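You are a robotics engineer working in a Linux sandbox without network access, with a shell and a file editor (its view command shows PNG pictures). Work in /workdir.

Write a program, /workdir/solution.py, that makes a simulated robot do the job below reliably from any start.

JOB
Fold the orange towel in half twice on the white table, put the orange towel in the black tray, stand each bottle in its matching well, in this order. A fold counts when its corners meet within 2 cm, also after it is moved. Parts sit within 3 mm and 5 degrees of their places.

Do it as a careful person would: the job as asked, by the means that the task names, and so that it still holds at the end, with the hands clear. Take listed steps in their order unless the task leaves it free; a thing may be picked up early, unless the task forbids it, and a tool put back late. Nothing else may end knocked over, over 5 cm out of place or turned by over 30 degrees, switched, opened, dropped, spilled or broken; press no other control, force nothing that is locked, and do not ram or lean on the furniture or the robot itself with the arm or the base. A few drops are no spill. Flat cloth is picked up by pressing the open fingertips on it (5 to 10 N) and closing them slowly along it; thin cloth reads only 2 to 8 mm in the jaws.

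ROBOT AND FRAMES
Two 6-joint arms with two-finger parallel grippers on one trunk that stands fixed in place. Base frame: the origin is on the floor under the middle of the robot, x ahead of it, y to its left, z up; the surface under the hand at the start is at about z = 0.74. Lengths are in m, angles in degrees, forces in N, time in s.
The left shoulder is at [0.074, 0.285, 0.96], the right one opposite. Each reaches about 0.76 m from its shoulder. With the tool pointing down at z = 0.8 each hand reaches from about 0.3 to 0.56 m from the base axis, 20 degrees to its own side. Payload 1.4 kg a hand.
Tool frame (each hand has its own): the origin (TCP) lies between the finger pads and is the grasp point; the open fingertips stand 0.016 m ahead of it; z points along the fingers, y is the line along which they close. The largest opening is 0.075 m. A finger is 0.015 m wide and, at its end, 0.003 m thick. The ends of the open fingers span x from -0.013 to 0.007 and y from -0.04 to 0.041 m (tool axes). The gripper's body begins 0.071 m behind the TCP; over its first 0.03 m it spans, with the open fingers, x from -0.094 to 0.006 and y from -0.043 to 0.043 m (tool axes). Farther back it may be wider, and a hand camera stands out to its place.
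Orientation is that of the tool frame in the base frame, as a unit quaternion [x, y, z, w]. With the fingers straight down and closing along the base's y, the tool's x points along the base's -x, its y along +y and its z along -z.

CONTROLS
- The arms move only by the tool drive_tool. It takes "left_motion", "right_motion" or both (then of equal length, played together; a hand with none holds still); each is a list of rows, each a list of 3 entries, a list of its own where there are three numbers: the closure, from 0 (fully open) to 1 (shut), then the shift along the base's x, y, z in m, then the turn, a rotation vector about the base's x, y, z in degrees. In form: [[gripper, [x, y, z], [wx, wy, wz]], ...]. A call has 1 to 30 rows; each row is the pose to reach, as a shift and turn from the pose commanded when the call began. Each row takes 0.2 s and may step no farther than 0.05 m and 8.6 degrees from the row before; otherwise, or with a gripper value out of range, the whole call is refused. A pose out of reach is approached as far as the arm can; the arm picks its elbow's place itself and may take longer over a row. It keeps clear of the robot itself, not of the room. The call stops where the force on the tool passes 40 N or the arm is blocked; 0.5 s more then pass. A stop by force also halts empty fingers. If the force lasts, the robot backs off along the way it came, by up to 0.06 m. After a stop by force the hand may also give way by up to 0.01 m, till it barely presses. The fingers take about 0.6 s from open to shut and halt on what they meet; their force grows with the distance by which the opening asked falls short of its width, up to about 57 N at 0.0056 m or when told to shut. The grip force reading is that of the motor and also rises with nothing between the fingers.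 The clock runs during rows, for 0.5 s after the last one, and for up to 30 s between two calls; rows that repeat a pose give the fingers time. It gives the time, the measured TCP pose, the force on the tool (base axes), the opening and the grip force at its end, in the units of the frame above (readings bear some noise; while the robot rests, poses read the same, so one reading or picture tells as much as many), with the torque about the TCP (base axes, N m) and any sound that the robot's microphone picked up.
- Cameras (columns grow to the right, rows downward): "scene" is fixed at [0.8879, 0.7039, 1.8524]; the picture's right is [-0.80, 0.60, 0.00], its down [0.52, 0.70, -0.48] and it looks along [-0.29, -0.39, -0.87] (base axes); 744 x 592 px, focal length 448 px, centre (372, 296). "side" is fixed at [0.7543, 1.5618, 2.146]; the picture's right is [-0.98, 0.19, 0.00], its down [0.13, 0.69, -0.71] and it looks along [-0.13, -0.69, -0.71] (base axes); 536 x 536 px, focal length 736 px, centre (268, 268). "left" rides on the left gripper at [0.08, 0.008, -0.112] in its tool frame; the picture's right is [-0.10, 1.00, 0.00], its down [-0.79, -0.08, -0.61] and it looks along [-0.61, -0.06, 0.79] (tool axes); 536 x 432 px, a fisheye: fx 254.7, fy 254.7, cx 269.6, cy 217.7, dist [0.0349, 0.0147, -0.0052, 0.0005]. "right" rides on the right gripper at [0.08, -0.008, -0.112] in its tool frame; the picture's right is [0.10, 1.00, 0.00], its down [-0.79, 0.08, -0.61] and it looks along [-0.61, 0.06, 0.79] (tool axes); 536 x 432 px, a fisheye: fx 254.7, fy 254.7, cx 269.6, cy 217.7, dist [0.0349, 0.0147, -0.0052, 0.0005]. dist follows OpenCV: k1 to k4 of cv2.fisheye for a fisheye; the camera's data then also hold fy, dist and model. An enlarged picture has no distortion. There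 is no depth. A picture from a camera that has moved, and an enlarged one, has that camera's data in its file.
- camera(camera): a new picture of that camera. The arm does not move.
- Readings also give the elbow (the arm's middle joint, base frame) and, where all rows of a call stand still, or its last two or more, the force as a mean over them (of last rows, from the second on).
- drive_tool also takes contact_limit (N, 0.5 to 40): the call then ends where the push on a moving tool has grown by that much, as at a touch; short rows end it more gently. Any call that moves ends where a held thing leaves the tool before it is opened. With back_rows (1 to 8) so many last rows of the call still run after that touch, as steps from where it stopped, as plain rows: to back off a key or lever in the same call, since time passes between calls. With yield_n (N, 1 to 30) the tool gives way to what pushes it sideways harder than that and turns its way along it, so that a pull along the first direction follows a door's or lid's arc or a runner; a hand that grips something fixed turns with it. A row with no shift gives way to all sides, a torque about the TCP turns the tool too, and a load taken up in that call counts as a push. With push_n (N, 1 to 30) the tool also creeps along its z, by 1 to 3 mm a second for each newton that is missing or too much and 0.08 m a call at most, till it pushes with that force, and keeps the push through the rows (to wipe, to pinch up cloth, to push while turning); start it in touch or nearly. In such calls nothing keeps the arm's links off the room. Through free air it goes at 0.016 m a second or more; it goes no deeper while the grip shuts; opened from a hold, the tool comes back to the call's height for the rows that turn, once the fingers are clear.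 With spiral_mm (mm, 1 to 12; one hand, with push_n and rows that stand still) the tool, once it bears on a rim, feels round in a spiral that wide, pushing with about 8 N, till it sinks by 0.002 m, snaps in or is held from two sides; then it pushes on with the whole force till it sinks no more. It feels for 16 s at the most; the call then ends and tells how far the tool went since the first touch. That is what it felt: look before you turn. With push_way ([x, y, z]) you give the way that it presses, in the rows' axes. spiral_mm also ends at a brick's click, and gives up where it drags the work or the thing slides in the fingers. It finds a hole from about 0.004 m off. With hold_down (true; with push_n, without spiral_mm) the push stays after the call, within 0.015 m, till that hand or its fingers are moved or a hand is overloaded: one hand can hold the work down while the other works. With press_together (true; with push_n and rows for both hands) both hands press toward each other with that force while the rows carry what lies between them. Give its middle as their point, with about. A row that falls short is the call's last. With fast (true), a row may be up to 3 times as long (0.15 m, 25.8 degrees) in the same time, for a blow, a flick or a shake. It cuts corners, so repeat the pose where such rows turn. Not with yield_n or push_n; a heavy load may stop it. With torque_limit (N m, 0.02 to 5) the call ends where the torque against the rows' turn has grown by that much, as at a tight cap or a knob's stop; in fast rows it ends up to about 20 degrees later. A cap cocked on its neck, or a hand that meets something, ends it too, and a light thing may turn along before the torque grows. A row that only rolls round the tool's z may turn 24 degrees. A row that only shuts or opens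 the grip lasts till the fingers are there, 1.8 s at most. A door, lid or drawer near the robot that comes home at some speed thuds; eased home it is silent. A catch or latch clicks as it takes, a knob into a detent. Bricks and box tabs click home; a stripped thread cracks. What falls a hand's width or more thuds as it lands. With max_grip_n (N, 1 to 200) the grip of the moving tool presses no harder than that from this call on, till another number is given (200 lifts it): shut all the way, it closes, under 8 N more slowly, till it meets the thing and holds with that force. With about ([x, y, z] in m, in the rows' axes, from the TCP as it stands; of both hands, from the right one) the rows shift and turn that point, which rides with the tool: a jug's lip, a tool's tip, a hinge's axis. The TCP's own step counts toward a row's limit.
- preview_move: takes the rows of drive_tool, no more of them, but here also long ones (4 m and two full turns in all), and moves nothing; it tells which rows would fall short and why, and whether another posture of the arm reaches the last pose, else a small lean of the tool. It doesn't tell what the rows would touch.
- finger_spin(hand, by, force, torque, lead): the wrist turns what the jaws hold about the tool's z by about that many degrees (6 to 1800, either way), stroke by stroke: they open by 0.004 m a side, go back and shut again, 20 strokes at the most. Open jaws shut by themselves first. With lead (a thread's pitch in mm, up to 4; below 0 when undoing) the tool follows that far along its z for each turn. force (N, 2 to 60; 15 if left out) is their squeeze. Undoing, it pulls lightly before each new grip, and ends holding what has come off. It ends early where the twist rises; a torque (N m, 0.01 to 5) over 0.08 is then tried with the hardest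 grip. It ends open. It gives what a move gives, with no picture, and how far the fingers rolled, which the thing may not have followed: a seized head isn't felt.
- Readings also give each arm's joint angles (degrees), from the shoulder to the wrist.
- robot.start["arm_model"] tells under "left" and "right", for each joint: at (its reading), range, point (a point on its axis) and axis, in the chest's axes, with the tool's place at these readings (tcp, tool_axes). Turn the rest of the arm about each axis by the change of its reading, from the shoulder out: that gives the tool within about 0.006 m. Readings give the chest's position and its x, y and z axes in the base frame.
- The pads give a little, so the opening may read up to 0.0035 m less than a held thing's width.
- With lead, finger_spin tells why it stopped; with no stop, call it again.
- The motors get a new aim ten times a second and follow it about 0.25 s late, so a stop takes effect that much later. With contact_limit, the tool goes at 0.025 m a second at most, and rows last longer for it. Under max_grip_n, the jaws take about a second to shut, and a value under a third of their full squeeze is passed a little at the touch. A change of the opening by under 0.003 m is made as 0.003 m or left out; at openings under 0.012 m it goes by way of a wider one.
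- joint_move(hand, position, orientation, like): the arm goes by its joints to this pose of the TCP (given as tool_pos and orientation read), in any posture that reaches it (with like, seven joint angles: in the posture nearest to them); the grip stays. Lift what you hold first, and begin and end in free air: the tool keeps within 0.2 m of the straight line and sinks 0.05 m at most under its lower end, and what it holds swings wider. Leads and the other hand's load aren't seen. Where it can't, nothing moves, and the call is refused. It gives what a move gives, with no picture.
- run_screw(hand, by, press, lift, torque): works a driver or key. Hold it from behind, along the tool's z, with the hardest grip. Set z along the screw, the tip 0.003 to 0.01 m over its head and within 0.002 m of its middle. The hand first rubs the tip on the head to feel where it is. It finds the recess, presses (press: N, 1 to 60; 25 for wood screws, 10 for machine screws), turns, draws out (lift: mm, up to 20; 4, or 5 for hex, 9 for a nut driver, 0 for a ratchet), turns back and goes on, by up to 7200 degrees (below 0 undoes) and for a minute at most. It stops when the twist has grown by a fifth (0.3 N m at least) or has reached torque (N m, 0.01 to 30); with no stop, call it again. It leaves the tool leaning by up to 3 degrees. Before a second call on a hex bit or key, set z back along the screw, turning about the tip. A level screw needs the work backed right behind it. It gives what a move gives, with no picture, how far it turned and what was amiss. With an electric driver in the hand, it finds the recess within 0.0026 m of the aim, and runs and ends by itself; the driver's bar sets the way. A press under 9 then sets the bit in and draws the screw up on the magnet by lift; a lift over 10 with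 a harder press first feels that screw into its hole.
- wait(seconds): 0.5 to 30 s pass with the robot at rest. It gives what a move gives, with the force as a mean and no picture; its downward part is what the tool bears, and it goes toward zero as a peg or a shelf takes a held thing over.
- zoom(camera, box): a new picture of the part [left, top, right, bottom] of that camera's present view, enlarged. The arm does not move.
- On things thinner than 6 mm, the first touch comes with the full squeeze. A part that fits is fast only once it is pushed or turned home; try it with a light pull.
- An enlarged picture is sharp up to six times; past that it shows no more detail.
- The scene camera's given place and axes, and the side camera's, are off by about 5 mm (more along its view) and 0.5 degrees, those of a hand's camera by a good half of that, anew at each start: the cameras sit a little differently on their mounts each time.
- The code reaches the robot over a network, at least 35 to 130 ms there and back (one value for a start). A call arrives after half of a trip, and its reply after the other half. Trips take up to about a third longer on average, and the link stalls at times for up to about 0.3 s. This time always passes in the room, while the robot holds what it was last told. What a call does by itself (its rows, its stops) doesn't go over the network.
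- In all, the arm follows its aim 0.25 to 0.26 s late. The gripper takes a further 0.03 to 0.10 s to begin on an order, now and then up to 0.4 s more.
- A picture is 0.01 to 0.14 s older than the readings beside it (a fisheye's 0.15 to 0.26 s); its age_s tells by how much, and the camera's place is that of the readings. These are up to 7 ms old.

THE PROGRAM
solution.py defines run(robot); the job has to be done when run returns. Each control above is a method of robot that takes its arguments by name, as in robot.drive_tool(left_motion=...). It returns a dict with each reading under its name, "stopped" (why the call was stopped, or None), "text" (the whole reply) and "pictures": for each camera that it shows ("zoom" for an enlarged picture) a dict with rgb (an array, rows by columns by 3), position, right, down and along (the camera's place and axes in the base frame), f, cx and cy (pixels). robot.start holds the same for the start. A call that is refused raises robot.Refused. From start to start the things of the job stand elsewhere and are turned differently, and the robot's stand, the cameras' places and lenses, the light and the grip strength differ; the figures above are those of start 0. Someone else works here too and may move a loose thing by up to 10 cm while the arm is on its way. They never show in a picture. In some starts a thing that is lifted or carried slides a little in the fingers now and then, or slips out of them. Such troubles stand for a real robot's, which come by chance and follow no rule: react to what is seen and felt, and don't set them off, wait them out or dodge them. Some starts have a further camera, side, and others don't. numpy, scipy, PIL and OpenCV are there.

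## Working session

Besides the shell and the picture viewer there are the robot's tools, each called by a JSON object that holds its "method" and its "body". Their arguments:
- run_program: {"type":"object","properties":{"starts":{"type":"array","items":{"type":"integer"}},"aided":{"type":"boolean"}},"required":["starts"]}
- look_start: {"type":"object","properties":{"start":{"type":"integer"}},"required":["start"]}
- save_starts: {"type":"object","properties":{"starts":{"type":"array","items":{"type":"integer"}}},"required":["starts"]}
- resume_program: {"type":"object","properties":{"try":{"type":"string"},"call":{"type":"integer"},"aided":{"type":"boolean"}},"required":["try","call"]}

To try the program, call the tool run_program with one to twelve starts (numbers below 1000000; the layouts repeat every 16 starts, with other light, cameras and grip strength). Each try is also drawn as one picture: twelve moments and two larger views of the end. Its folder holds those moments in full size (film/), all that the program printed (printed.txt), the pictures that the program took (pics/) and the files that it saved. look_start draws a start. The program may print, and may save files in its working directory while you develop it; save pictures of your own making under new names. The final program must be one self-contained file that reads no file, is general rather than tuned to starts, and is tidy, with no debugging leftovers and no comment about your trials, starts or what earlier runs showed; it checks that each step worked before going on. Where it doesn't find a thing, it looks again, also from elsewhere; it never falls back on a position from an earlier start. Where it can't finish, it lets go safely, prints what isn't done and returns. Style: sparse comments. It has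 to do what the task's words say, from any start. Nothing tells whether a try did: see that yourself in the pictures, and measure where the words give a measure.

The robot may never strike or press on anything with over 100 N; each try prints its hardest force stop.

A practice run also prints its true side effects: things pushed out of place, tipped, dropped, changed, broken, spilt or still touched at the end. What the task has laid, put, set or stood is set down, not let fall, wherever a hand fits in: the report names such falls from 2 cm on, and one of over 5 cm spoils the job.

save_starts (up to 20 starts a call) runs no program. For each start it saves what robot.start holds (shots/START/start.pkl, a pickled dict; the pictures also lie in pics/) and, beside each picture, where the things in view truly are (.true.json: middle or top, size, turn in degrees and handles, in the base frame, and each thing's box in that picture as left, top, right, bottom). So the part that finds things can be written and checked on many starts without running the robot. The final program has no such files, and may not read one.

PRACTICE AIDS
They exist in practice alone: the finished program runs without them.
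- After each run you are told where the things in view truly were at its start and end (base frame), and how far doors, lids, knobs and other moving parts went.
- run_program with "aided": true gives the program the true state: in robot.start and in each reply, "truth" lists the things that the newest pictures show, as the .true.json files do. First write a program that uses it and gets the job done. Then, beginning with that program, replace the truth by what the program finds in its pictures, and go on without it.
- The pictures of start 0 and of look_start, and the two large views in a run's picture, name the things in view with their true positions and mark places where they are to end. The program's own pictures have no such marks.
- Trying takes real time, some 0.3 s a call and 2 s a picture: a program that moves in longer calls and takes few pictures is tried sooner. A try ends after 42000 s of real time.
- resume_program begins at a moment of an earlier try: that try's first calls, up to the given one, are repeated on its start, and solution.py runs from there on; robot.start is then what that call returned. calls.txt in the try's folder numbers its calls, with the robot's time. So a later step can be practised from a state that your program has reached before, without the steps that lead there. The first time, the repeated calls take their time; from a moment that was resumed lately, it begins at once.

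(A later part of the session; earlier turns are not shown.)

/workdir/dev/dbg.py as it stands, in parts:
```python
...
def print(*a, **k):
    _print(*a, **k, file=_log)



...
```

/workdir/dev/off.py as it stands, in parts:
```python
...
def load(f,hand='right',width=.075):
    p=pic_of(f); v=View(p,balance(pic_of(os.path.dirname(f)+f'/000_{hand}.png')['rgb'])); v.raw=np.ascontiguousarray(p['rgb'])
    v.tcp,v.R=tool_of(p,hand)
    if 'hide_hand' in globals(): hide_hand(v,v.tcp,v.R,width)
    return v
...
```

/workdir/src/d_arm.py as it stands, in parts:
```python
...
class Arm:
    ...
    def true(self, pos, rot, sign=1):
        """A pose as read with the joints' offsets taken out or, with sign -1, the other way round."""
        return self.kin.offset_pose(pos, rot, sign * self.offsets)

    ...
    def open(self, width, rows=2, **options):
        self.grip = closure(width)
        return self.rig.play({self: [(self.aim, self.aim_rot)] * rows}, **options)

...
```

```bash
cd /workdir; cat dev/p.py dev/sn.sh dev/tail.sh dev/last.sh dev/sum.py dev/x_new.py; ls runs | tail -15; cat runs/070_start3/log.txt | cut -c1-220
```

```text
# p.py cols width RUN:START n n a-b ... : montage of pictures by ordinal
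exec(open('/workdir/dev/off.py').read())
ims=[]
for a in sys.argv[3:]:
    if ':' in a: P,name=pics(a),a; continue
    r=[int(v) for v in a.split('-')]
    for n in range(r[0],min(r[-1]+1,len(P))):
        im=np.ascontiguousarray(cv2.imread(P[n])[...,::-1]); w=int(sys.argv[2])
        im=cv2.resize(im,(w,im.shape[0]*w//im.shape[1]),interpolation=cv2.INTER_AREA)
        cv2.putText(im,f'{name} p{n}',(3,14),0,.5,(0,255,255),1); ims.append(im)
save(ims,int(sys.argv[1]))
#!/bin/bash
# sn.sh cols width [from] : the snaps of the newest run
d=$(ls -d /workdir/runs/[0-9]* | sort -V | tail -1); r=$(basename $d | sed 's/_start/:/')
python3 /workdir/dev/p.py $1 $2 $r $(grep '\] snap' $d/log.txt | sed 's/.* p\([0-9]*\)\].*/\1/' | tail -n +${3:-1})
#!/bin/bash
# tail.sh cols width n : the last n pictures of the newest run
d=$(ls -d /workdir/runs/[0-9]* | sort -V | tail -1); r=$(basename $d | sed 's/_start/:/')
n=$(python3 -c "exec(open('/workdir/dev/off.py').read()); print(len(pics('$r')))")
python3 /workdir/dev/p.py $1 $2 $r $((n-$3))-$n
#!/bin/bash
# last.sh [pattern] : log of the newest run
d=$(ls -d /workdir/runs/[0-9]* | sort -V | tail -1); echo $d; grep -E "${1:-.}" $d/log.txt | grep -v '^    [~a-z]' | sed 's/\b0\.\([0-9][0-9][0-9][0-9]\)/.\1/g; s/\.0000//g' | cut -c1-${W:-140} | tail -n ${N:-40}
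# sum.py RUN [maxlines] [starts]: one line per stage
import sys,glob,re
run=sys.argv[1]; mx=int(sys.argv[2]) if len(sys.argv)>2 else 12
for d in sorted(glob.glob(f'/workdir/runs/{run}_start*'),key=lambda d:int(d.split('start')[-1])):
    if len(sys.argv)>3 and d.split('start')[-1] not in sys.argv[3:]: continue
    print('==',d.split('/')[-1]); out=[]; cur=None
    for l in open(d+'/log.txt'):
        m=re.match(r'\[(\d+) p(\d+)\] (\w+) ?(.*)',l)
        if not m:
            if re.match(r'\w+(Error|Refused)',l): out.append([l.strip()[:150]])
            continue
        c,p,tag,rest=m.groups()
        if tag=='stage': cur=[f'{c}/p{p} {rest}:']; out.append(cur)
        elif cur is None: continue
        elif tag=='shape': cur.append(rest.split()[-1].strip(')')[2:4])
        elif tag=='pull': cur.append(rest.split()[1])
        elif tag=='setback': cur.append(f'!{c} '+rest.replace('the ','')[:26]+';')
        elif tag=='press': cur.append('slide')
        elif tag=='plan': cur.append(rest.split()[0][0]+('' if 'True' in rest else '*'))
        elif tag=='oblong': cur.append(re.sub(r'0\.(\d\d\d)\d',r'\1',rest.rsplit('.',1)[0]))
        elif tag=='snap' and '[' not in rest and rest: last=rest
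        if cur and tag=='oblong': cur.append('@')
        if cur and tag=='stowed': cur.append('@'); cur[-1]=last
        if cur and tag=='snap' and cur[-1]=='@': cur[-1]=rest
    for o in out[:mx]: print(' ',' '.join(o)[:int(__import__('os').environ.get('W',230))])


def ridge(arm, target, rot, width, locate=None, within=0.003, force=8):
    drop = abs(rot[2, 1]) * width / 2
    pose = lambda xy, z: (at(xy, z + drop) - rot @ TIPS, rot)
    arm.travel(*arm.eased(at(target, TABLE + 0.1), rot), width)
    arm.follow([pose(target, TABLE + 0.05)], 0.03)
    if locate:
        seen = locate(arm.look(), TABLE)
        LOG('hover', arm.hand, None if seen is None else 1000 * (seen - target))
        target = target if seen is None else seen
    give = float(np.clip(0.06 * dist(target, arm.kin.base) ** 2, 0.005, 0.012))
    aim, deep = target + (arm.aim - arm.pos)[:2], TABLE - give
    for attempt in range(4):
        arm.follow([pose(aim, deep + 0.04)], 0.02)
        arm.follow([pose(aim, deep)], 0.008)
        arm.floor = arm.lowest - 0.004
        seen = locate(arm.look(), arm.floor) if locate else None
        target = target if seen is None else seen
        miss = target - arm.tips[:2]
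        LOG('touch', arm.hand, 'floor', arm.floor, 'miss', 1000 * miss, seen is None, rig_force(arm))
        if attempt == 3 or np.linalg.norm(miss) < within and arm.lowest - deep > give / 2:
            break
        aim, deep = aim + miss, min(arm.lowest - give, TABLE - give / 2)
        arm.shift(UP * (arm.lowest + 0.025 - deep))
    for _ in range(3):
        if arm.force[2] > force:
            break
        deep, before = deep - 0.004, arm.lowest
        arm.follow([pose(aim, deep)])
        if before - arm.lowest < 0.0015:
            break
    tips = arm.tips
    arm.grip = 1.0
    arm.rig.play({arm: [pose(aim, deep - share * drop) for share in (0.1, 0.35, 0.6, 0.85, 1, 1, 1)]}, max_grip_n=40)
    LOG('closed', 1000 * (arm.tips - tips))
    arm.follow([pose(aim, arm.floor + 0.02 - drop)], 0.02)
    LOG('held', arm.hand, arm.width)
    return target


def snap(rig, xy, z=0.77, half=0.2):
    LOG('snap', rig, at(xy, z), half)
063_start11
064_start11
065_start11
066_start0
066_start13
066_start2
066_start3
066_start4
066_start5
066_start7
066_start8
067_start3
068_start3
069_start3
070_start3
[0 p0] stage fold_along
[6 p2] shape 0.4888 0.0000 (((678 251) (335 271) (321 259) (667 257)) 0.5000)
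[6 p2] oblong (0.1842 0.3721) 0.9086 89.3137
[7 p3] snap (667 257 744) (11 -6 5) (321 259 743) (14 12 5)
[9 p3] press [ 0.8 -1.9  7.8] (-2.4000 2.0000 4.7000)
[17 p5] shape 0.4929 0.0000 (((709 234) (368 255) (353 243) (698 240)) 0.5100)
[17 p5] oblong (0.1844 0.3700) 0.9210 89.2981
[18 p6] snap (698 240 744) (11 -6 5) (353 243 743) (15 12 5)
[18 p6] stage take2
[23 p7] mount right [ 1.3 -1.8  0. ] 0.9333
[23 p7] hover right [-0.7 15.4]
[27 p8] touch right floor 0.7481 miss [ 0.3 -8. ] False (-4.1000 -5.2000 12.4000)
[32 p9] touch right floor 0.7481 miss [-1.0308  0.7803] False (-2.1000 -1.3000 7.1000)
[33 p9] shut right [ 7.  11.3  5.8] (-2.1000 0.0000 4.3000)
[34 p9] held right 0.0042
[38 p10] hover left [-12.5   3.6]
[42 p11] touch left floor 0.7437 miss [0.7 3.8] False (-4.1000 1.9000 13.7000)
[47 p12] touch left floor 0.7444 miss [-0.6025  1.2538] False (-1.2000 0.8000 8.1000)
[48 p12] shut left [ 7.3 -2.3  3.3] (-1.2000 -0.8000 4.0000)
[49 p12] held left 0.0112
[49 p12] insets (0.0292 0.0304) 0.1638
[52 p13] snap (422 213 745) (9 -6 4) (257 230 943) (-2 1 11)
[55 p14] lower right [0.4136 0.076 ] (([0.4296 0.0586] 1.0000))
[57 p15] lower left [0.4136 0.2545] (([0.4124 0.2234] 0.0000))
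[57 p15] crash Traceback (most recent call last):
  File "solution.py", line 1887, in run
    globals().get('stage', _run)(Proxy(robot))
    ~~~~~~~~~~~~~~~~~~~~~~~~~~~~^^^^^^^^^^^^^^
  File "solution.py", line 1899, in stage
    job.fold_along()
    ~~~~~~~~~~~~~~^^
  File "solution.py", line 1203, in fold_along
    edge.fold_ahead(end)
    ~~~~~~~~~~~~~~~^^^^^
  File "solution.py", line 1055, in fold_ahead
    raise Setback('the strip did not lie straight')
<run_path>.Setback: the strip did not lie straight
```

```bash
cd /workdir; python3 - <<'E'
import json,glob
f=sorted(glob.glob('shots/3/pics/*scene.true.json'))
print(f)
for t in json.load(open(f[0])) if f else []:
    print(t) if isinstance(t,str) or 'towel' in t.get('name','') else None
E
ls runs/070_start3; cat runs/070_start3/printed.txt | head; sed -n 1,60p src/c_things.py
```

```text
['shots/3/pics/000_scene.true.json']
time_s
things
calls.txt
film
film.png
log.txt
marks.pkl
pics
printed.txt
solution.py
SIZES = {'green': (0.021, 0.09), 'yellow': (0.020, 0.10), 'blue': (0.018, 0.10), 'red': (0.020, 0.11), 'white': (0.021, 0.11)}
CAP_RADIUS, CAP_HEIGHT, NECK = 0.0127, 0.022, 0.034
TRAY_HALF, RIM, WELL_DEPTH = np.array([0.14, 0.155]), 0.03, 0.026
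WELL_PITCH, WELL_ROW, BAY, BAY_HALF = 0.0536, 0.119, -0.033, np.array([0.134, 0.116])
SIDE = 0.357


def hide_hand(view, pos, rot, width):
    for side in (1, -1):
        view.hide(pos + ((FINGER + [0, width / 2, 0]) * [1, side, 1]) @ rot.T, 0.03)
    view.hide(pos + np.array([[0.006, y, z] for y in (-0.055, 0.055) for z in (-0.058, -0.08, -0.11, -0.14)]) @ rot.T)


def hide_plate(view):
    for y in np.arange(-PLATE[1], PLATE[1], 0.04):
        strip = np.array([[x, y + dy, PLATE[2]] for x in np.linspace(0, PLATE[0], 9) for dy in (0, 0.04)])
        strip = strip[unit(strip - view.pos) @ view.rot[:, 2] > 0.2]
        if len(strip) > 2:
            view.hide(strip, 0.005)


def box_rim(half, count=6):
    ends = half * np.array([[1, 1], [-1, 1], [-1, -1], [1, -1], [1, 1]])
    return np.concatenate([np.linspace(a, b, count, endpoint=False) for a, b in zip(ends, ends[1:])])


class Tray:
    """The tray: its middle at the height of the rim, its turn and the colours of its wells."""

    def __init__(self, middle, yaw, colours=None):
        self.middle, self.rot, self.colours = middle, turn(UP, yaw), colours

    @classmethod
    def find(cls, view, colours=None):
        """Finds the whole tray in a picture, leaning by as much as the camera is out of true."""
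        black = view.tint('black')
        rings = cv2.GaussianBlur(1 - black, (0, 0), 2)
        wells = np.array([[(i - 2) * WELL_PITCH + x, WELL_ROW + y, 0] for i in range(5) for x, y in 0.022 * way(np.arange(0, 360, 90))])
        best = (0.0, None, None)
        for yaw, rise in itertools.product(range(-15, 16, 5), (-0.03, 0, 0.03)):
            rot, places = turn(UP, yaw), at(lattice((0.18, -0.36), (0.64, 0.16), 0.009), TABLE + RIM + rise)
            score = view.match([(1, black, at(box_rim(TRAY_HALF - 0.008), 0) @ rot.T), (0.7, rings, wells @ rot.T),
                                (-1, black, at(box_rim(TRAY_HALF + 0.016), -RIM / 2) @ rot.T)], places)
            best = max(best, (score.max(), places.reshape(-1, 3)[score.argmax()], yaw), key=lambda b: b[0])
        if best[0] < 0.6:
            return None
        tray = cls(best[1], best[2], colours)
        for spread in (0.02, 0.015, 0.008):
            tray.refine(view, tray.sides(view), spread, 0.04)
        if colours is None:
            circles = [tray.circle(i, 0.023, 0, np.arange(0, 360, 15)) for i in range(5)]
            tints = {name: view.sample(view.tint(name), circles).mean(1) for name in SIZES}
            tray.colours = max(itertools.permutations(SIZES), key=lambda order: sum(tints[n][i] for i, n in enumerate(order)))
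            if min(tints[n][i] for i, n in enumerate(tray.colours)) < 0.2:
                return None
        whole = tray.refine(view, tray.sides(view) + tray.rings(), 0.004, 0.02) > 0.7
        return tray if whole or colours and tray.refine(view, tray.sides(view), 0.002, 0.01) > 0.75 else None

    def place(self, x, y, z=0.0):
        return self.middle + self.rot @ [x, y, z]
```

```bash
cd /workdir; python3 - <<'E'
import json,glob
f=sorted(glob.glob('shots/3/pics/*scene.true.json'))
for t in json.load(open(f[0]))['things']:
    if 'towel' in t.get('name',''): print(t)
E
python3 dev/p.py 3 520 070:3 3 6 12-15
```

```text
{'name': 'orange towel', 'centre': [0.486, 0.254, 0.76], 'corners': [[0.404, 0.165, 0.743], [0.67, 0.215, 0.745], [0.536, 0.357, 0.751], [0.364, 0.294, 0.743]], 'top_z': 0.806, 'own_corners': [[0.396, 0.308, 0.743], [0.38, 0.19, 0.743], [0.67, 0.215, 0.745], [0.472, 0.356, 0.745]], 'lies_open': 0.33, 'box': [332, 165, 466, 235]}
```

View /tmp/m.png

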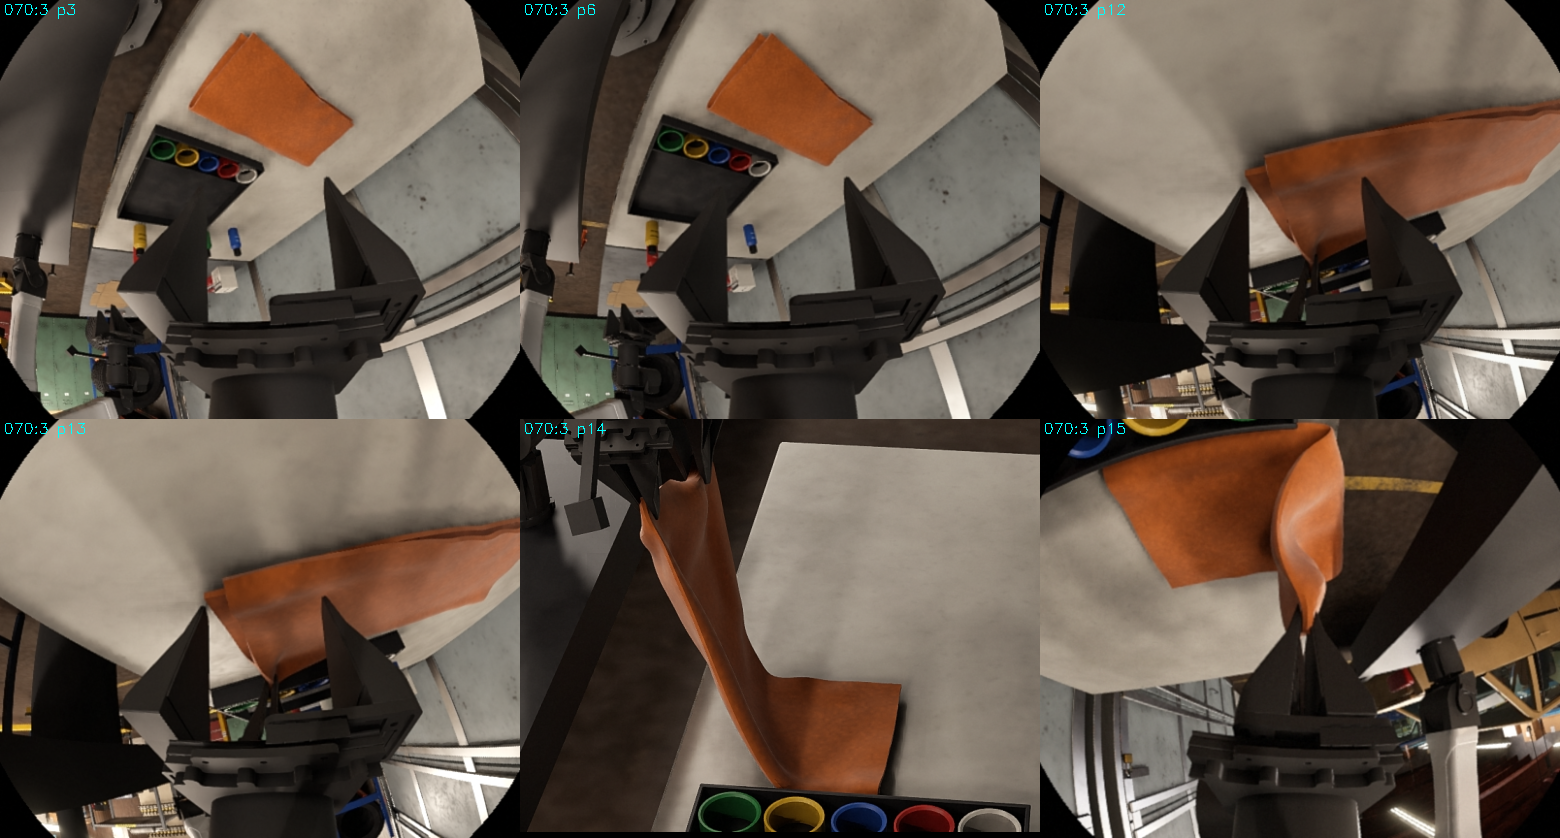

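```bash
cd /workdir; cat runs/069_start3/log.txt | cut -c1-200 | tail -22; cat dev/sub.py; cat dev/off.py
```

```text
[27 p7] hover left [-26.6  -5.3]
[31 p8] touch left floor 0.7437 miss [11.4  6.1] False (-5.3000 1.5000 17.3000)
[36 p9] touch left floor 0.7463 miss [-1.7  4. ] False (-3.0000 1.6000 11.9000)
[41 p10] touch left floor 0.7460 miss [-0.4218  0.9621] False (-4.0000 2.0000 13.6000)
[42 p10] shut left [ 5.7 -2.3  4.2] (-1.4000 -0.8000 5.8000)
[43 p10] held left 0.0070
[43 p10] insets (0.0311 0.0303) 0.1644
[46 p11] snap (253 222 920) (7 14 21) (428 271 745) (10 -5 4)
[49 p12] lower right [0.4136 0.076 ] (([0.4423 0.1115] 0.4668))
[51 p13] lower left [0.4136 0.2545] (([0.4153 0.2806] 0.2884))
[51 p13] edge 0.1713 99.0799
[55 p14] lower right [ 1.1 -9.1] [ 1.8  1.  -0.2]
[57 p15] lower left [-1.7  6.5] [-1.7  1.1 -0.9]
[58 p15] tips ([-52.7  26.9  25.6] [-46.3 -39.   24.4])
[59 p16] snap ALL 83 (428 271 745) ((10 -5 4) (-69 -29 20) (-50 -16 23))
[64 p18] landed 0.0178 0.0209
[66 p19] snap ALL 17 (428 271 744) ((10 -5 5) (5 -3 19) (-1 -17 26))
[67 p19] stage stow
[73 p21] shape 0.2599 0.0000 (((438 266) (433 268) (427 254) (428 271)) 0.2700)
[73 p21] oblong (0.1837 0.1895) 0.9514 97.0434
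[74 p22] snap ALL 17 (428 271 744) ((10 -5 5) (5 -3 19) (-1 -17 26))
[74 p22] end 403.4000
def sub(f,a,b,n=1):
    f=f if '/' in f else __import__('glob').glob(f'/workdir/src/{f}_*.py')[0]
    s=open(f).read(); assert s.count(a)>=1,(f,a); open(f,'w').write(s.replace(a,b) if n==0 else s.replace(a,b,n))
import sys,json,glob,os,pickle,time
exec(''.join(open(f).read() for f in sorted(glob.glob('/workdir/src/[a-h]*.py'))))
np.set_printoptions(precision=4,suppress=True,linewidth=200)
def pic_of(f):
    j=json.load(open(f[:-4]+'.json')); j['rgb']=cv2.imread(f)[...,::-1]; return j
def tool_of(pic,hand):
    s=1 if hand=='right' else -1
    r,a=unit([0.10*s,1.0,0]),unit([-0.61,0.06*s,0.79]); a=unit(a-r*(a@r)); M=np.array([r,np.cross(a,r),a]).T
    R=np.array([pic['right'],pic['down'],pic['along']]).T@M.T
    return np.array(pic['position'])-R@[.08,-.008*s,-.112],R
def load(f,hand='right',width=.075):
    p=pic_of(f); v=View(p,balance(pic_of(os.path.dirname(f)+f'/000_{hand}.png')['rgb'])); v.raw=np.ascontiguousarray(p['rgb'])
    v.tcp,v.R=tool_of(p,hand)
    if 'hide_hand' in globals(): hide_hand(v,v.tcp,v.R,width)
    return v
def draw(v,lines,im=None,col=(0,255,255),k=1):
    im=cv2.resize(v.raw,None,fx=k,fy=k,interpolation=cv2.INTER_CUBIC) if im is None else im
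    for p,s in lines: cv2.polylines(im,[(((v.project(p)+.5)*k-.5)*8).astype(np.int32)],False,col,1,cv2.LINE_AA,3)
    return im
def save(ims,cols,w=None,out='/tmp/m.png'):
    w=w or ims[0].shape[1]; ims=[cv2.resize(i,(w,int(i.shape[0]*w/i.shape[1])),interpolation=cv2.INTER_AREA) for i in ims]
    h=max(i.shape[0] for i in ims); ims=[np.pad(i,((0,h-i.shape[0]),(0,0),(0,0))) for i in ims]
    ims+=[ims[0]*0]*(-len(ims)%cols)
    cv2.imwrite(out,np.vstack([np.hstack(ims[k:k+cols]) for k in range(0,len(ims),cols)])[...,::-1])
def pics(d):
    d=d if '/' in d else glob.glob(f'/workdir/runs/{d.replace(":","_start")}')[0]
    return [None]+sorted([f for f in glob.glob(d+'/pics/*.png') if '/000_' not in f],key=lambda f:int(os.path.basename(f).split('_')[0]))
LOG=lambda *a: None
def calibrated(f,s,hand='right',width=.075):
    """A saved picture as a View in the calibrated frame."""
    v=load(f,hand,width); arms,tray=pickle.load(open(f'/workdir/dev/starts/{s}_cal.pkl','rb')); st=pickle.load(open(f'/workdir/dev/starts/{s}.pkl','rb'))
    k=Kinematics(st['arm_model'][hand],np.array([0,0,.96])); p,R=k.offset_pose(v.tcp,v.R,arms[hand][0])
    v.pos,v.rot,v.tcp,v.R=p+R@((v.pos-v.tcp)@v.R+arms[hand][1]),R@v.R.T@v.rot,p,R
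    v.tray=Tray(tray['middle'],0); vars(v.tray).update(tray)
    return v
```

```bash
cd /workdir; for d in $(ls -d runs/0[4-6]* | sort -V); do n=$(grep -c 'ALL' $d/log.txt 2>/dev/null); [ "$n" != 0 ] && [ -n "$n" ] && echo $d $(grep ALL $d/log.txt | tail -1 | cut -c1-110); done; ls -la --time-style=+%H:%M dev/s_*.py | awk '{print $6,$7,$5}' | sort; cat dev/s_d2.py; grep -n "def " dev/old_f_towel_045.py
```

```text
runs/047_start7 [34 p11] snap ALL 78 (314 344 743) ((4 -66 0) (7 12 5) (34 4 12))
runs/058_start11 [40 p14] snap ALL 97 (342 216 743) ((14 -76 0) (18 -85 12) (46 -85 17))
runs/059_start11 [23 p7] snap ALL 64 (367 181 770) ((1 -16 0) (1 -46 6) (-3 18 23))
runs/061_start11 [40 p14] snap ALL 19 (356 140 743) ((3 -5 8) (-2 -6 16) (-1 13 20))
runs/064_start11 [127 p36] snap ALL 21 (467 298 744) ((4 -6 5) (15 -11 8) (-6 -10 16))
runs/065_start11 [42 p14] snap ALL 20 (506 -12 749) ((7 -9 3) (15 -8 9) (-5 -8 15))
runs/066_start0 [877 p185] snap ALL 56 (440 -47 750) ((14 -32 2) (36 -43 3) (22 -46 26))
runs/069_start3 [74 p22] snap ALL 17 (428 271 744) ((10 -5 5) (5 -3 19) (-1 -17 26))
11:33 dev/s_level.py 1010
13:43 dev/s_rub.py 1158
13:50 dev/s_var.py 39
14:19 dev/s_rep.py 2931
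14:52 dev/s_hang.py 1811
15:37 dev/s_kin.py 1123
15:43 dev/s_bot.py 132
17:42 dev/s_dr.py 2133
18:41 dev/s_sc.py 1699
18:46 dev/s_f1.py 279
20:01 dev/s_jam.py 572
20:17 dev/s_d2.py 1476
20:22 dev/s_bite.py 1322
20:35 dev/s_rot.py 1354
21:00 dev/s_st.py 221
23:15 dev/s_b2.py 1355
23:20 dev/s_f2.py 262
23:30 dev/s_tw.py 399
exec(open('/workdir/dev/x_new.py').read())
OFF = 0.0


def stage(robot):
    rig, tray = resumed(robot)
    job, arm = TowelJob(rig, tray), rig.left
    job.middle = job.low + [0.11, 0.18]
    shape = job.survey(0.16)
    box, _ = shape.oblong()
    centre, across = box.mean(0), heading(box[1] - box[0])
    u = way(across)
    snap(rig, centre)
    def locate(view, z):
        s = Shape.find(view, centre, 0.3, z + 0.007)
        r = (s.rim[~s.hidden] - centre) @ u
        near = np.abs((s.rim[~s.hidden] - centre) @ way(across - 90)) < 0.06
        ends = [np.median(r[near & (r * k > 0.13)]) for k in (1, -1)]
        LOG('ends', ends)
        return centre + u * (np.mean(ends) + OFF) if np.isfinite(ends).all() else None
    rot = grip_rot(arm, centre, across - 90)
    p = ridge(arm, centre, rot, 0.06, locate)
    def move(*legs, step=0.03):
        arm.follow([arm.eased(at(p + d * u, arm.floor + h), leaning(across, b) @ rot) for d, h, b in legs], step)
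    move((0, 0.08, 0)); snap(rig, centre, 0.8, 0.17)
    move((0, 0.2, 0), (-0.15, 0.2, 0))
    rig.wait(); snap(rig, centre - 0.15 * u, 0.85, 0.15)
    move((-0.13, 0.16, 0), (-0.05, 0.15, 0))
    snap(rig, centre - 0.07 * u, 0.83, 0.15)
    move((-0.01, 0.11, -15), (0.035, 0.06, -30), (0.06, 0.03, -40), (0.075, 0.02, -40), step=0.02)
    snap(rig, centre - 0.02 * u, 0.77, 0.15)
    arm.open(0.035, max_grip_n=200)
    move((0.1, 0.05, -40), (0.09, 0.16, -10))
    snap(rig, centre - 0.02 * u, 0.77, 0.15)
6:def carry(rig, paths, step):
17:    def __init__(self, rig, right, left):
29:    def pose(self, arm, tip, z, across):
33:    def poses(self, middle, z, across=90):
36:    def move(self, legs, step=0.03):
39:    def trail(self, low):
47:    def lower_corners(self, low):
63:    def land(self, lower, across):
67:        def over(short, height):
79:    def release(self, poses):
94:    def __init__(self, rig, tray):
100:    def survey(self, half=0.2):
119:    def near_edge(self, shape):
131:    def tip_rot(self, corner):
134:    def next_pull(self, shape, last):
158:    def drag(self, corner, goal, misses):
170:    def spread(self):
187:    def fold_across(self):
212:    def measure(self, length, half):
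225:    def fold_along(self):
234:        def pose(share, height, lean):
249:    def stow(self):
259:        def pose(origin, toward, ahead, height, bank):
```

```bash
cd /workdir; for r in 047_start7 058_start11 060_start11 061_start11 062_start11; do echo == $r; sed -n '/^def stage/,$p' runs/$r/solution.py | tail -n 28 | cut -c1-150 | head -30; grep snap runs/$r/log.txt | tail -2| cut -c1-120; done 2>&1 | head -150
```

```text
== 047_start7
    job, arm = TowelJob(rig, tray), rig.left
    job.middle = job.low + [0.09, 0.18]
    shape = job.survey(0.16)
    box, _ = shape.oblong()
    centre, across = box.mean(0), heading(box[1] - box[0])
    u = way(across)
    snap(rig, centre)
    def locate(view, z):
        s = Shape.find(view, centre, 0.3, z + 0.007)
        r = (s.rim[~s.hidden] - centre) @ u
        near = np.abs((s.rim[~s.hidden] - centre) @ way(across - 90)) < 0.06
        ends = [np.median(r[near & (r * k > 0.13)]) for k in (1, -1)]
        LOG('ends', ends)
        return centre + u * (np.mean(ends) + OFF) if np.isfinite(ends).all() else None
    rot = grip_rot(arm, centre, across - 90)
    p = ridge(arm, centre, rot, 0.07, locate)
    def move(*legs, step=0.03):
        arm.follow([arm.eased(at(p + d * u, arm.floor + h), leaning(across, b) @ rot) for d, h, b in legs], step)
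    move((0, 0.08, 0)); snap(rig, centre, 0.8, 0.17)
    move((0, 0.19, 0), (0.07, 0.19, 0))
    rig.wait(); snap(rig, centre + 0.07 * u, 0.85, 0.15)
    move((0.06, 0.165, 0), (0.02, 0.125, 10), (-0.06, 0.06, 25), (-0.1, 0.03, 35), (-0.125, 0.018, 35))
    snap(rig, centre - 0.04 * u, 0.77, 0.15)
    arm.open(0.04, max_grip_n=200)
    move((-0.15, 0.06, 35), (-0.12, 0.16, 10))
    job.middle = centre - 0.04 * u
    job.survey(0.11)
    snap(rig, centre - 0.04 * u, 0.77, 0.15)
[25 p8] snap ALL 78 (314 343 743) ((4 -66 0) (7 12 5) (35 4 12))
[34 p11] snap ALL 78 (314 344 743) ((4 -66 0) (7 12 5) (34 4 12))
== 058_start11
def stage(robot):
    rig, tray = resumed(robot)
    job = TowelJob(rig, tray)
    job.middle = job.low + [0.11, SIDE / 2]
    LOG('stage', 'fold2')
    job.fold_along()
    LOG('stage', 'stow')
    job.measure(SIDE / 2, 0.11)
[31 p11] snap ALL 97 (342 216 743) ((14 -76 0) (18 -85 12) (47 -85 17))
[40 p14] snap ALL 97 (342 216 743) ((14 -76 0) (18 -85 12) (46 -85 17))
== 060_start11
def stage(robot):
    rig, tray = resumed(robot)
    job, arm = TowelJob(rig, tray), rig.left
    job.middle = job.low + [0.11, 0.18]
    right, left, across, inward = job.measure(SIDE, 0.16)
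    yaw = heading(inward)
    for bank, bite, width in ((25, 0.018, 0.07), (15, 0.018, 0.07), (35, 0.024, 0.075), (18, 0.026, 0.075), (10, 0.02, 0.07)):
        offset = 0.016 * inward - bite * across
        rot = scoop_rot(arm, left.tip + offset, -across, yaw, bank)
        tip = pinch(arm, left, offset, rot, width, 0.003, 0.007)
        left = left._replace(tip=tip)
        p = arm.tips
        out = []
        for path in ([(0.02, 0.06)], [(0.1, 0.13), (0.16, 0.14)]):
            arm.follow([(at(p[:2] - d * across, arm.floor + h) - rot @ TIPS, rot) for d, h in path], 0.02)
            arm.look([190, 150, 350, 280])
            C = _state['corners']
            C = C[np.argsort(-C[:, 1])[:2]]
            out += [round(arm.width, 4), (1000 * (C - arm.tips) @ arm.rot).round().tolist()]
        LOG('bite', bank, bite, *out)
        arm.follow([(at(p[:2] - d * across, arm.floor + h) - rot @ TIPS, rot) for d, h in ((0.08, 0.1), (0.01, 0.04), (-0.005, 0.016))], 0.02)
        arm.open(0.025, max_grip_n=200)
        arm.shift(at(0.025 * across, 0.02)); arm.shift(UP * 0.06)
        LOG('snap', rig, at(p, 0.76), 0.1)
[121 p29] snap (350 155 743) (5 -9 11) (334 389 743) (38 88 0)
[147 p35] snap (347 163 743) (3 -3 11) (334 400 743) (33 93 0)
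== 061_start11
def stage(robot):
    rig, tray = resumed(robot)
    job = TowelJob(rig, tray)
    job.middle = job.low + [0.11, SIDE / 2]
    LOG('stage', 'fold2')
    job.fold_along()
    LOG('stage', 'stow')
    job.measure(SIDE / 2, 0.11)
[31 p11] snap ALL 21 (356 140 743) ((3 -5 11) (1 2 37) (5 16 37))
[40 p14] snap ALL 19 (356 140 743) ((3 -5 8) (-2 -6 16) (-1 13 20))
== 062_start11
def stage(robot):
    rig, tray = resumed(robot)
    job, arm = TowelJob(rig, tray), rig.left
    job.middle = job.low + [0.11, 0.18]
    box, _ = job.survey(0.16).oblong()
    centre, across = box.mean(0), heading(box[1] - box[0])
    snap(rig, centre)
    total = 90 + 90 * SENSE - across
    yaw = across - 90
    pose = lambda xy, z, spin: arm.eased(at(xy, z), tool_rot(yaw + spin), 22)
    arm.travel(*pose(centre, TABLE + 0.05, 0), MAX_OPEN)
    aim = centre + (arm.aim - arm.pos)[:2]
    arm.follow([pose(aim, TABLE + 0.03, 0), pose(aim, TABLE - 0.006, 0)], 0.008)
    LOG('press', 1000 * (arm.tips - at(centre, TABLE)), rig_force(arm))
    goal = job.low + [SIDE / 2, 0.01]
    def along(t):
        a = math.radians(across + total * t)
        return pose([aim[0] + (goal[0] - aim[0]) * min(1, 2 * t), goal[1] + SIDE / 2 * abs(math.sin(a)) + SIDE / 4 * abs(math.cos(a))], TABLE - 0.006,
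    for ts in (np.linspace(0.05, 0.5, 10), np.linspace(0.55, 1, 10)):
        arm.follow([along(t) for t in ts], 0.015)
        LOG('press', 1000 * (arm.tips), rig_force(arm))
        snap(rig, arm.tips[:2], 0.77, 0.22)
    arm.shift(UP * 0.05); arm.shift(UP * 0.1)
    job.middle = goal + [0, SIDE / 4]
    box, full = job.survey(0.16).oblong()
    LOG('box', 1000 * box, full, _state['towel'])
    snap(rig, job.middle, 0.77, 0.22)
[13 p5] snap (364 316 743) (-8 -6 11) (704 374 745) (-11 0 4)
[22 p8] snap (364 316 743) (-8 -6 11) (704 374 745) (-10 0 4)
```

```bash
cd /workdir; cut -c1-170 runs/061_start11/log.txt; python3 dev/p.py 3 520 061:11 8-14 069:3 19 22
```

```text
[0 p0] stage fold2
[6 p2] shape 0.5020 0.0000 (((385 485) (360 131) (357 140) (388 495)) 0.5200)
[6 p2] oblong (0.3752 0.1822) 0.9359 85.3572
[7 p3] snap (357 140 743) (3 -9 12) (388 495 745) (-3 -10 4)
[11 p4] hover left [-0.7  5.7]
[15 p5] touch left floor 0.7431 miss [-5.2  2.9] False (0.1000 0.4000 5.6000)
[20 p6] touch left floor 0.7434 miss [-1.4716  0.4719] False (0.3000 -0.9000 4.4000)
[21 p6] shut left [5.8 1.7 9.3] (0.2000 1.0000 6.7000)
[22 p6] held left 0.0034
[23 p7] snap (354 143 743) (4 -5 12) (381 483 771) (13 4 0)
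[26 p8] lower [-7.2 13.3]
[27 p9] snap (354 143 743) (4 -5 12) (382 250 891) (-10 -25 2)
[30 p10] landed 0.0294 0.2366
[31 p11] snap ALL 21 (356 140 743) ((3 -5 11) (1 2 37) (5 16 37))
[33 p11] stage stow
[39 p13] shape 0.2568 0.0000 (((354 134) (359 135) (356 140) (355 153)) 0.2700)
[39 p13] oblong (0.1908 0.1835) 0.9348 85.8572
[40 p14] snap ALL 19 (356 140 743) ((3 -5 8) (-2 -6 16) (-1 13 20))
[40 p14] end 415.8000
```

View /tmp/m.png

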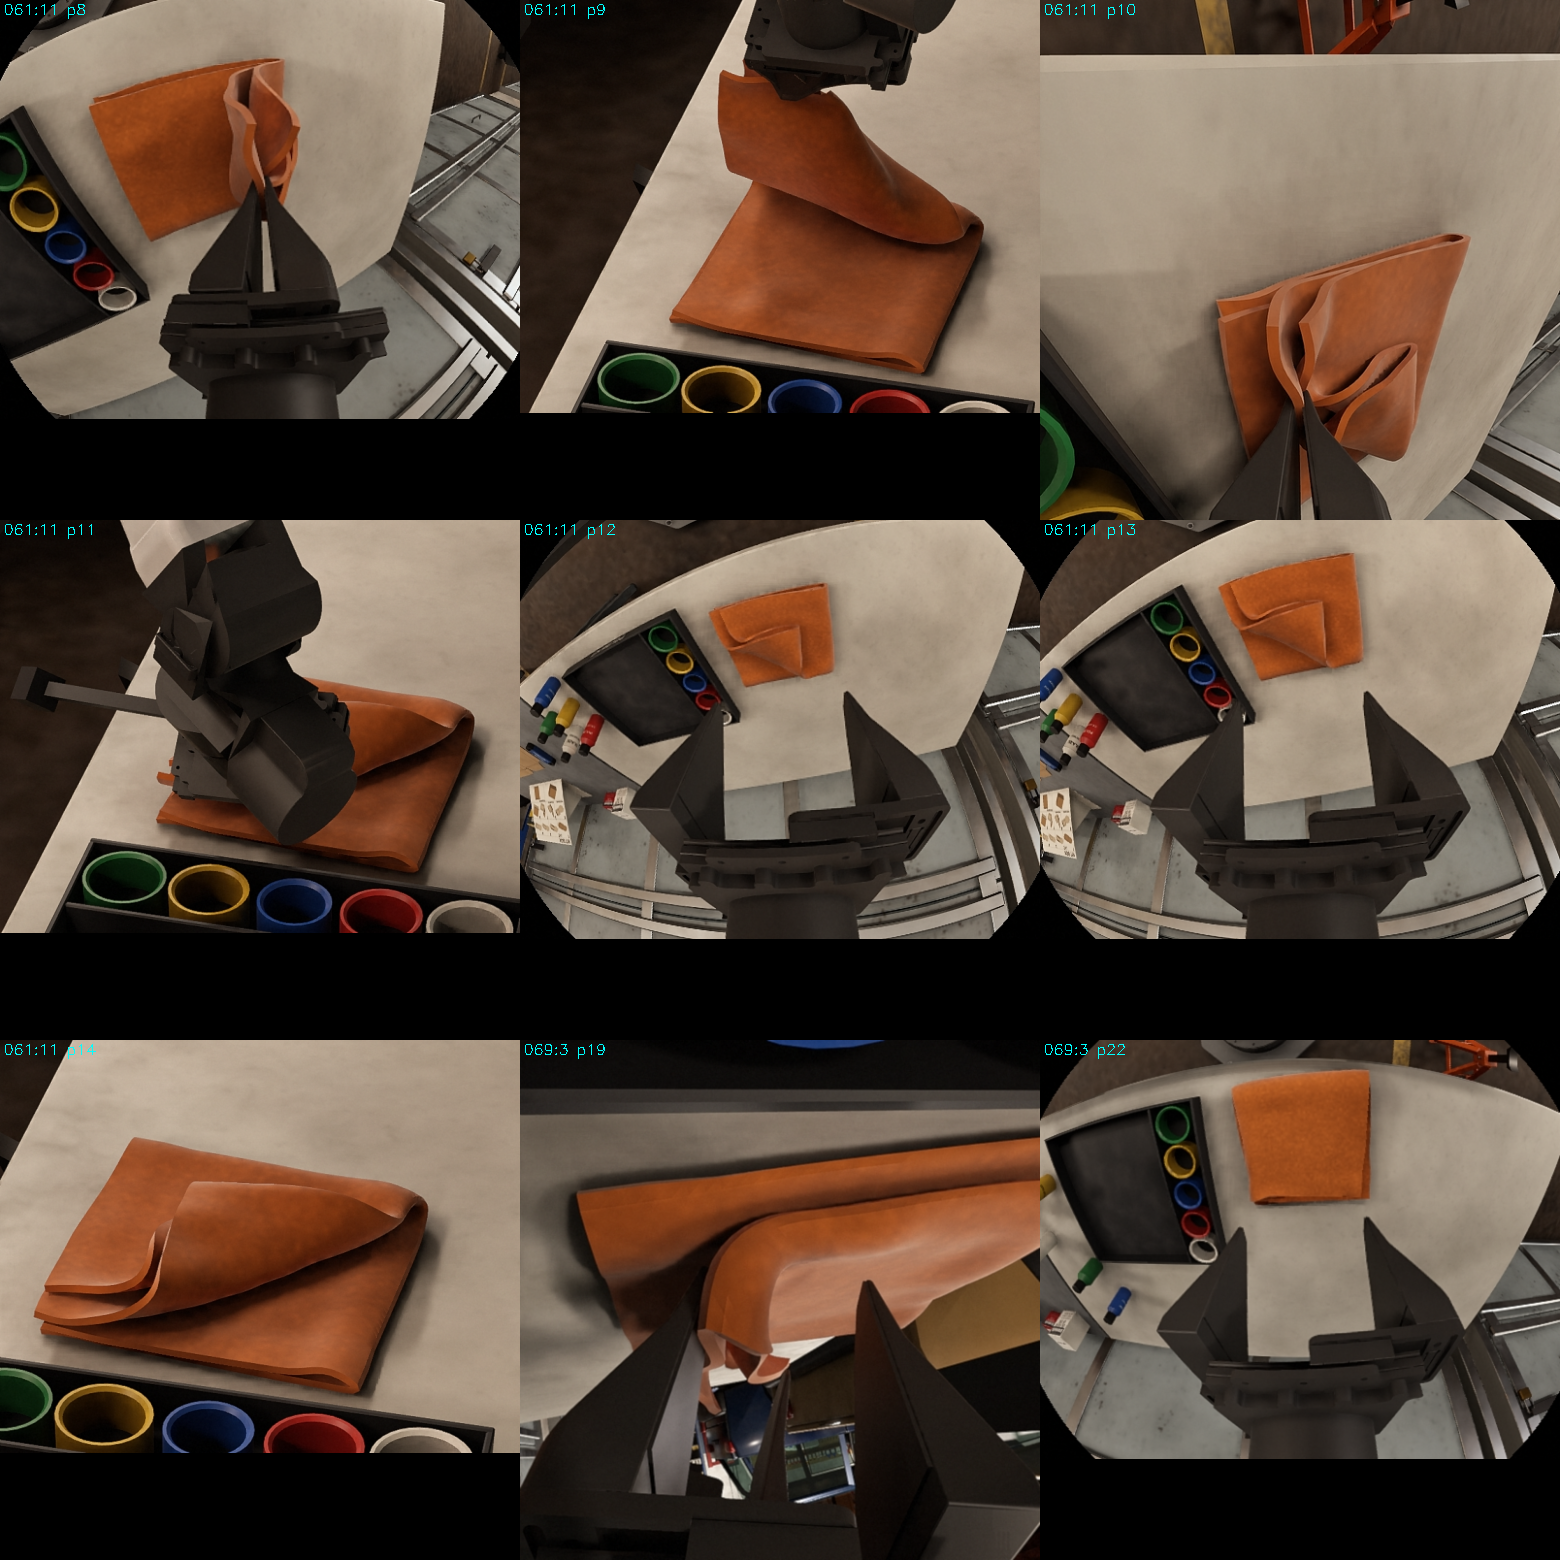

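```bash
cd /workdir; cut -c1-150 runs/047_start7/log.txt | grep -E 'snap|held'; python3 dev/p.py 3 400 047:7 $(grep '\] snap' runs/047_start7/log.txt | sed 's/.* p\([0-9]*\)\].*/\1/')
```

```text
[7 p3] snap (306 143 743) (11 3 13) (338 497 743) (4 -8 7)
[18 p5] held left 0.0120
[20 p6] snap (292 215 743) (16 3 9) (322 434 743) (7 -7 6)
[23 p7] snap ALL 73 (329 401 775) ((-9 -11 2) (32 20 13) (9 -49 23))
[25 p8] snap ALL 78 (314 343 743) ((4 -66 0) (7 12 5) (35 4 12))
[34 p11] snap ALL 78 (314 344 743) ((4 -66 0) (7 12 5) (34 4 12))
```

View /tmp/m.png

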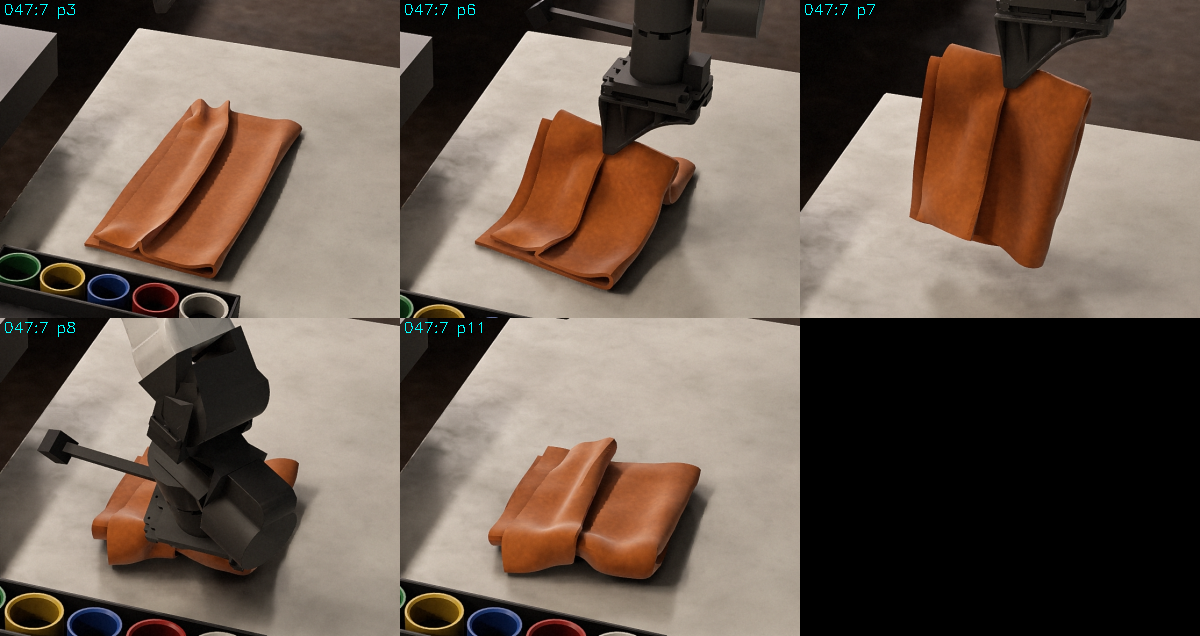

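```bash
cd /workdir; cut -c1-150 runs/059_start11/log.txt; python3 dev/p.py 3 400 059:11 $(grep '\] snap' runs/059_start11/log.txt | sed 's/.* p\([0-9]*\)\].*/\1/')
```

```text
[6 p2] shape 0.5007 0.0000 (((385 485) (360 131) (357 140) (388 495)) 0.5200)
[7 p3] snap (357 140 743) (3 -9 12) (388 495 745) (-3 -10 4)
[11 p4] ends (0.1819 -0.1812)
[11 p4] hover left [0.0276 0.3444]
[15 p5] ends (0.1775 -0.1772)
[15 p5] touch left floor 0.7426 miss [-1.8 -0.7] False (-0.8000 -0.9000 6.1000)
[17 p5] closed [2.2 0.3 0.4]
[18 p5] held left 0.0066
[20 p6] snap (357 186 743) (4 -9 11) (365 433 745) (-2 -12 4)
[23 p7] snap ALL 64 (367 181 770) ((1 -16 0) (1 -46 6) (-3 18 23))
[25 p8] snap (349 229 743) (6 -13 5) (353 247 743) (39 85 11)
[27 p9] snap (353 235 744) (8 -7 11) (353 247 743) (32 88 0)
[30 p10] snap (352 235 744) (8 -7 11) (353 247 743) (32 88 0)
[30 p10] end 402.4000
```

View /tmp/m.png

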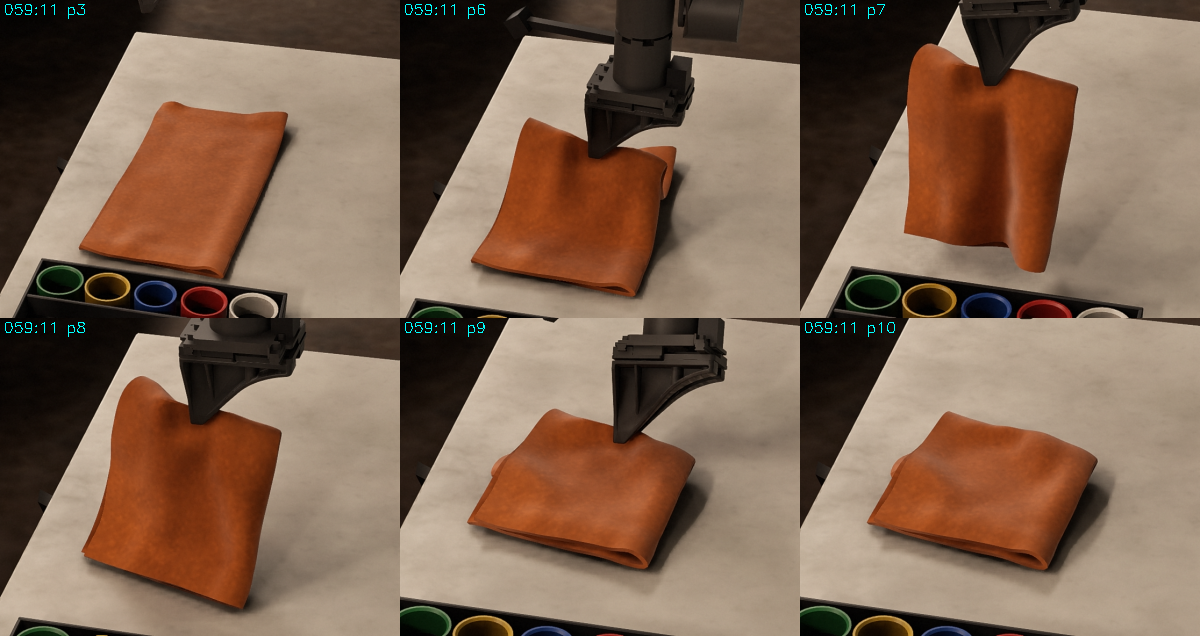

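```bash
cd /workdir; ls -d runs/04[6-9]* runs/05*; cut -c1-150 runs/046_start*/log.txt | grep -E 'snap|held'; sed -n '/^def stage/,$p' dev/s_dr.py | tail -22 | cut -c1-170; d=$(ls -d runs/046*); python3 dev/p.py 4 330 $(basename $d | sed 's/_start/:/') $(grep '\] snap' $d/log.txt | sed 's/.* p\([0-9]*\)\].*/\1/')
```

```text
runs/046_start11
runs/047_start7
runs/048_start11
runs/049_start11
runs/050_start11
runs/051_start11
runs/052_start11
runs/053_start3
runs/054_start11
runs/055_start3
runs/056_start3
runs/057_start11
runs/058_start11
runs/059_start11
        LOG('rot', rot is None or math.degrees(math.acos(-rot[2, 2])), dist(mid, arm.kin.base))
        pts[arm], rots[arm] = ridge(arm, mid, rot, 0.06, locate), rot
    centre = sum(pts.values()) / 2
    snap(rig, centre)
    def poses(dx, h, bank=0):
        return {arm: arm.eased(at(pts[arm] + dx * way(across - 90), arm.floor + h), leaning(across - 90, bank) @ rots[arm]) for arm in pts}
    def move(*legs, step=0.03):
        legs = [poses(*leg) for leg in legs]
        rig.together({arm: [leg[arm] for leg in legs] for arm in pts}, step)
    move((0, 0.1), (0, 0.19), (0.04, 0.19))
    rig.wait(); snap(rig, centre, 0.85)
    LOG('hands', 1000 * (rig.left.tips - rig.right.tips), 1000 * (pts[rig.left] - pts[rig.right]))
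    move((0.03, 0.165), (-0.01, 0.125, 10), (-0.09, 0.06, 25), (-0.13, 0.025, 35), (-0.16, 0.012, 35))
    snap(rig, centre - [0.08, 0])
    for arm in pts:
        arm.grip = closure(0.04)
    rig.play({arm: [(arm.aim, arm.aim_rot)] * 2 for arm in pts}, max_grip_n=200)
    move((-0.19, 0.05, 35), (-0.17, 0.15, 10))
    rig.right.park()
    snap(rig, centre - [0.08, 0])
    job.middle = centre - [0.08, 0]
    job.survey(0.17)Traceback (most recent call last):
  File "/workdir/dev/p.py", line 11, in <module>
    save(ims,int(sys.argv[1]))
    ~~~~^^^^^^^^^^^^^^^^^^^^^^
  File "<string>", line 21, in save
IndexError: list index out of range
```

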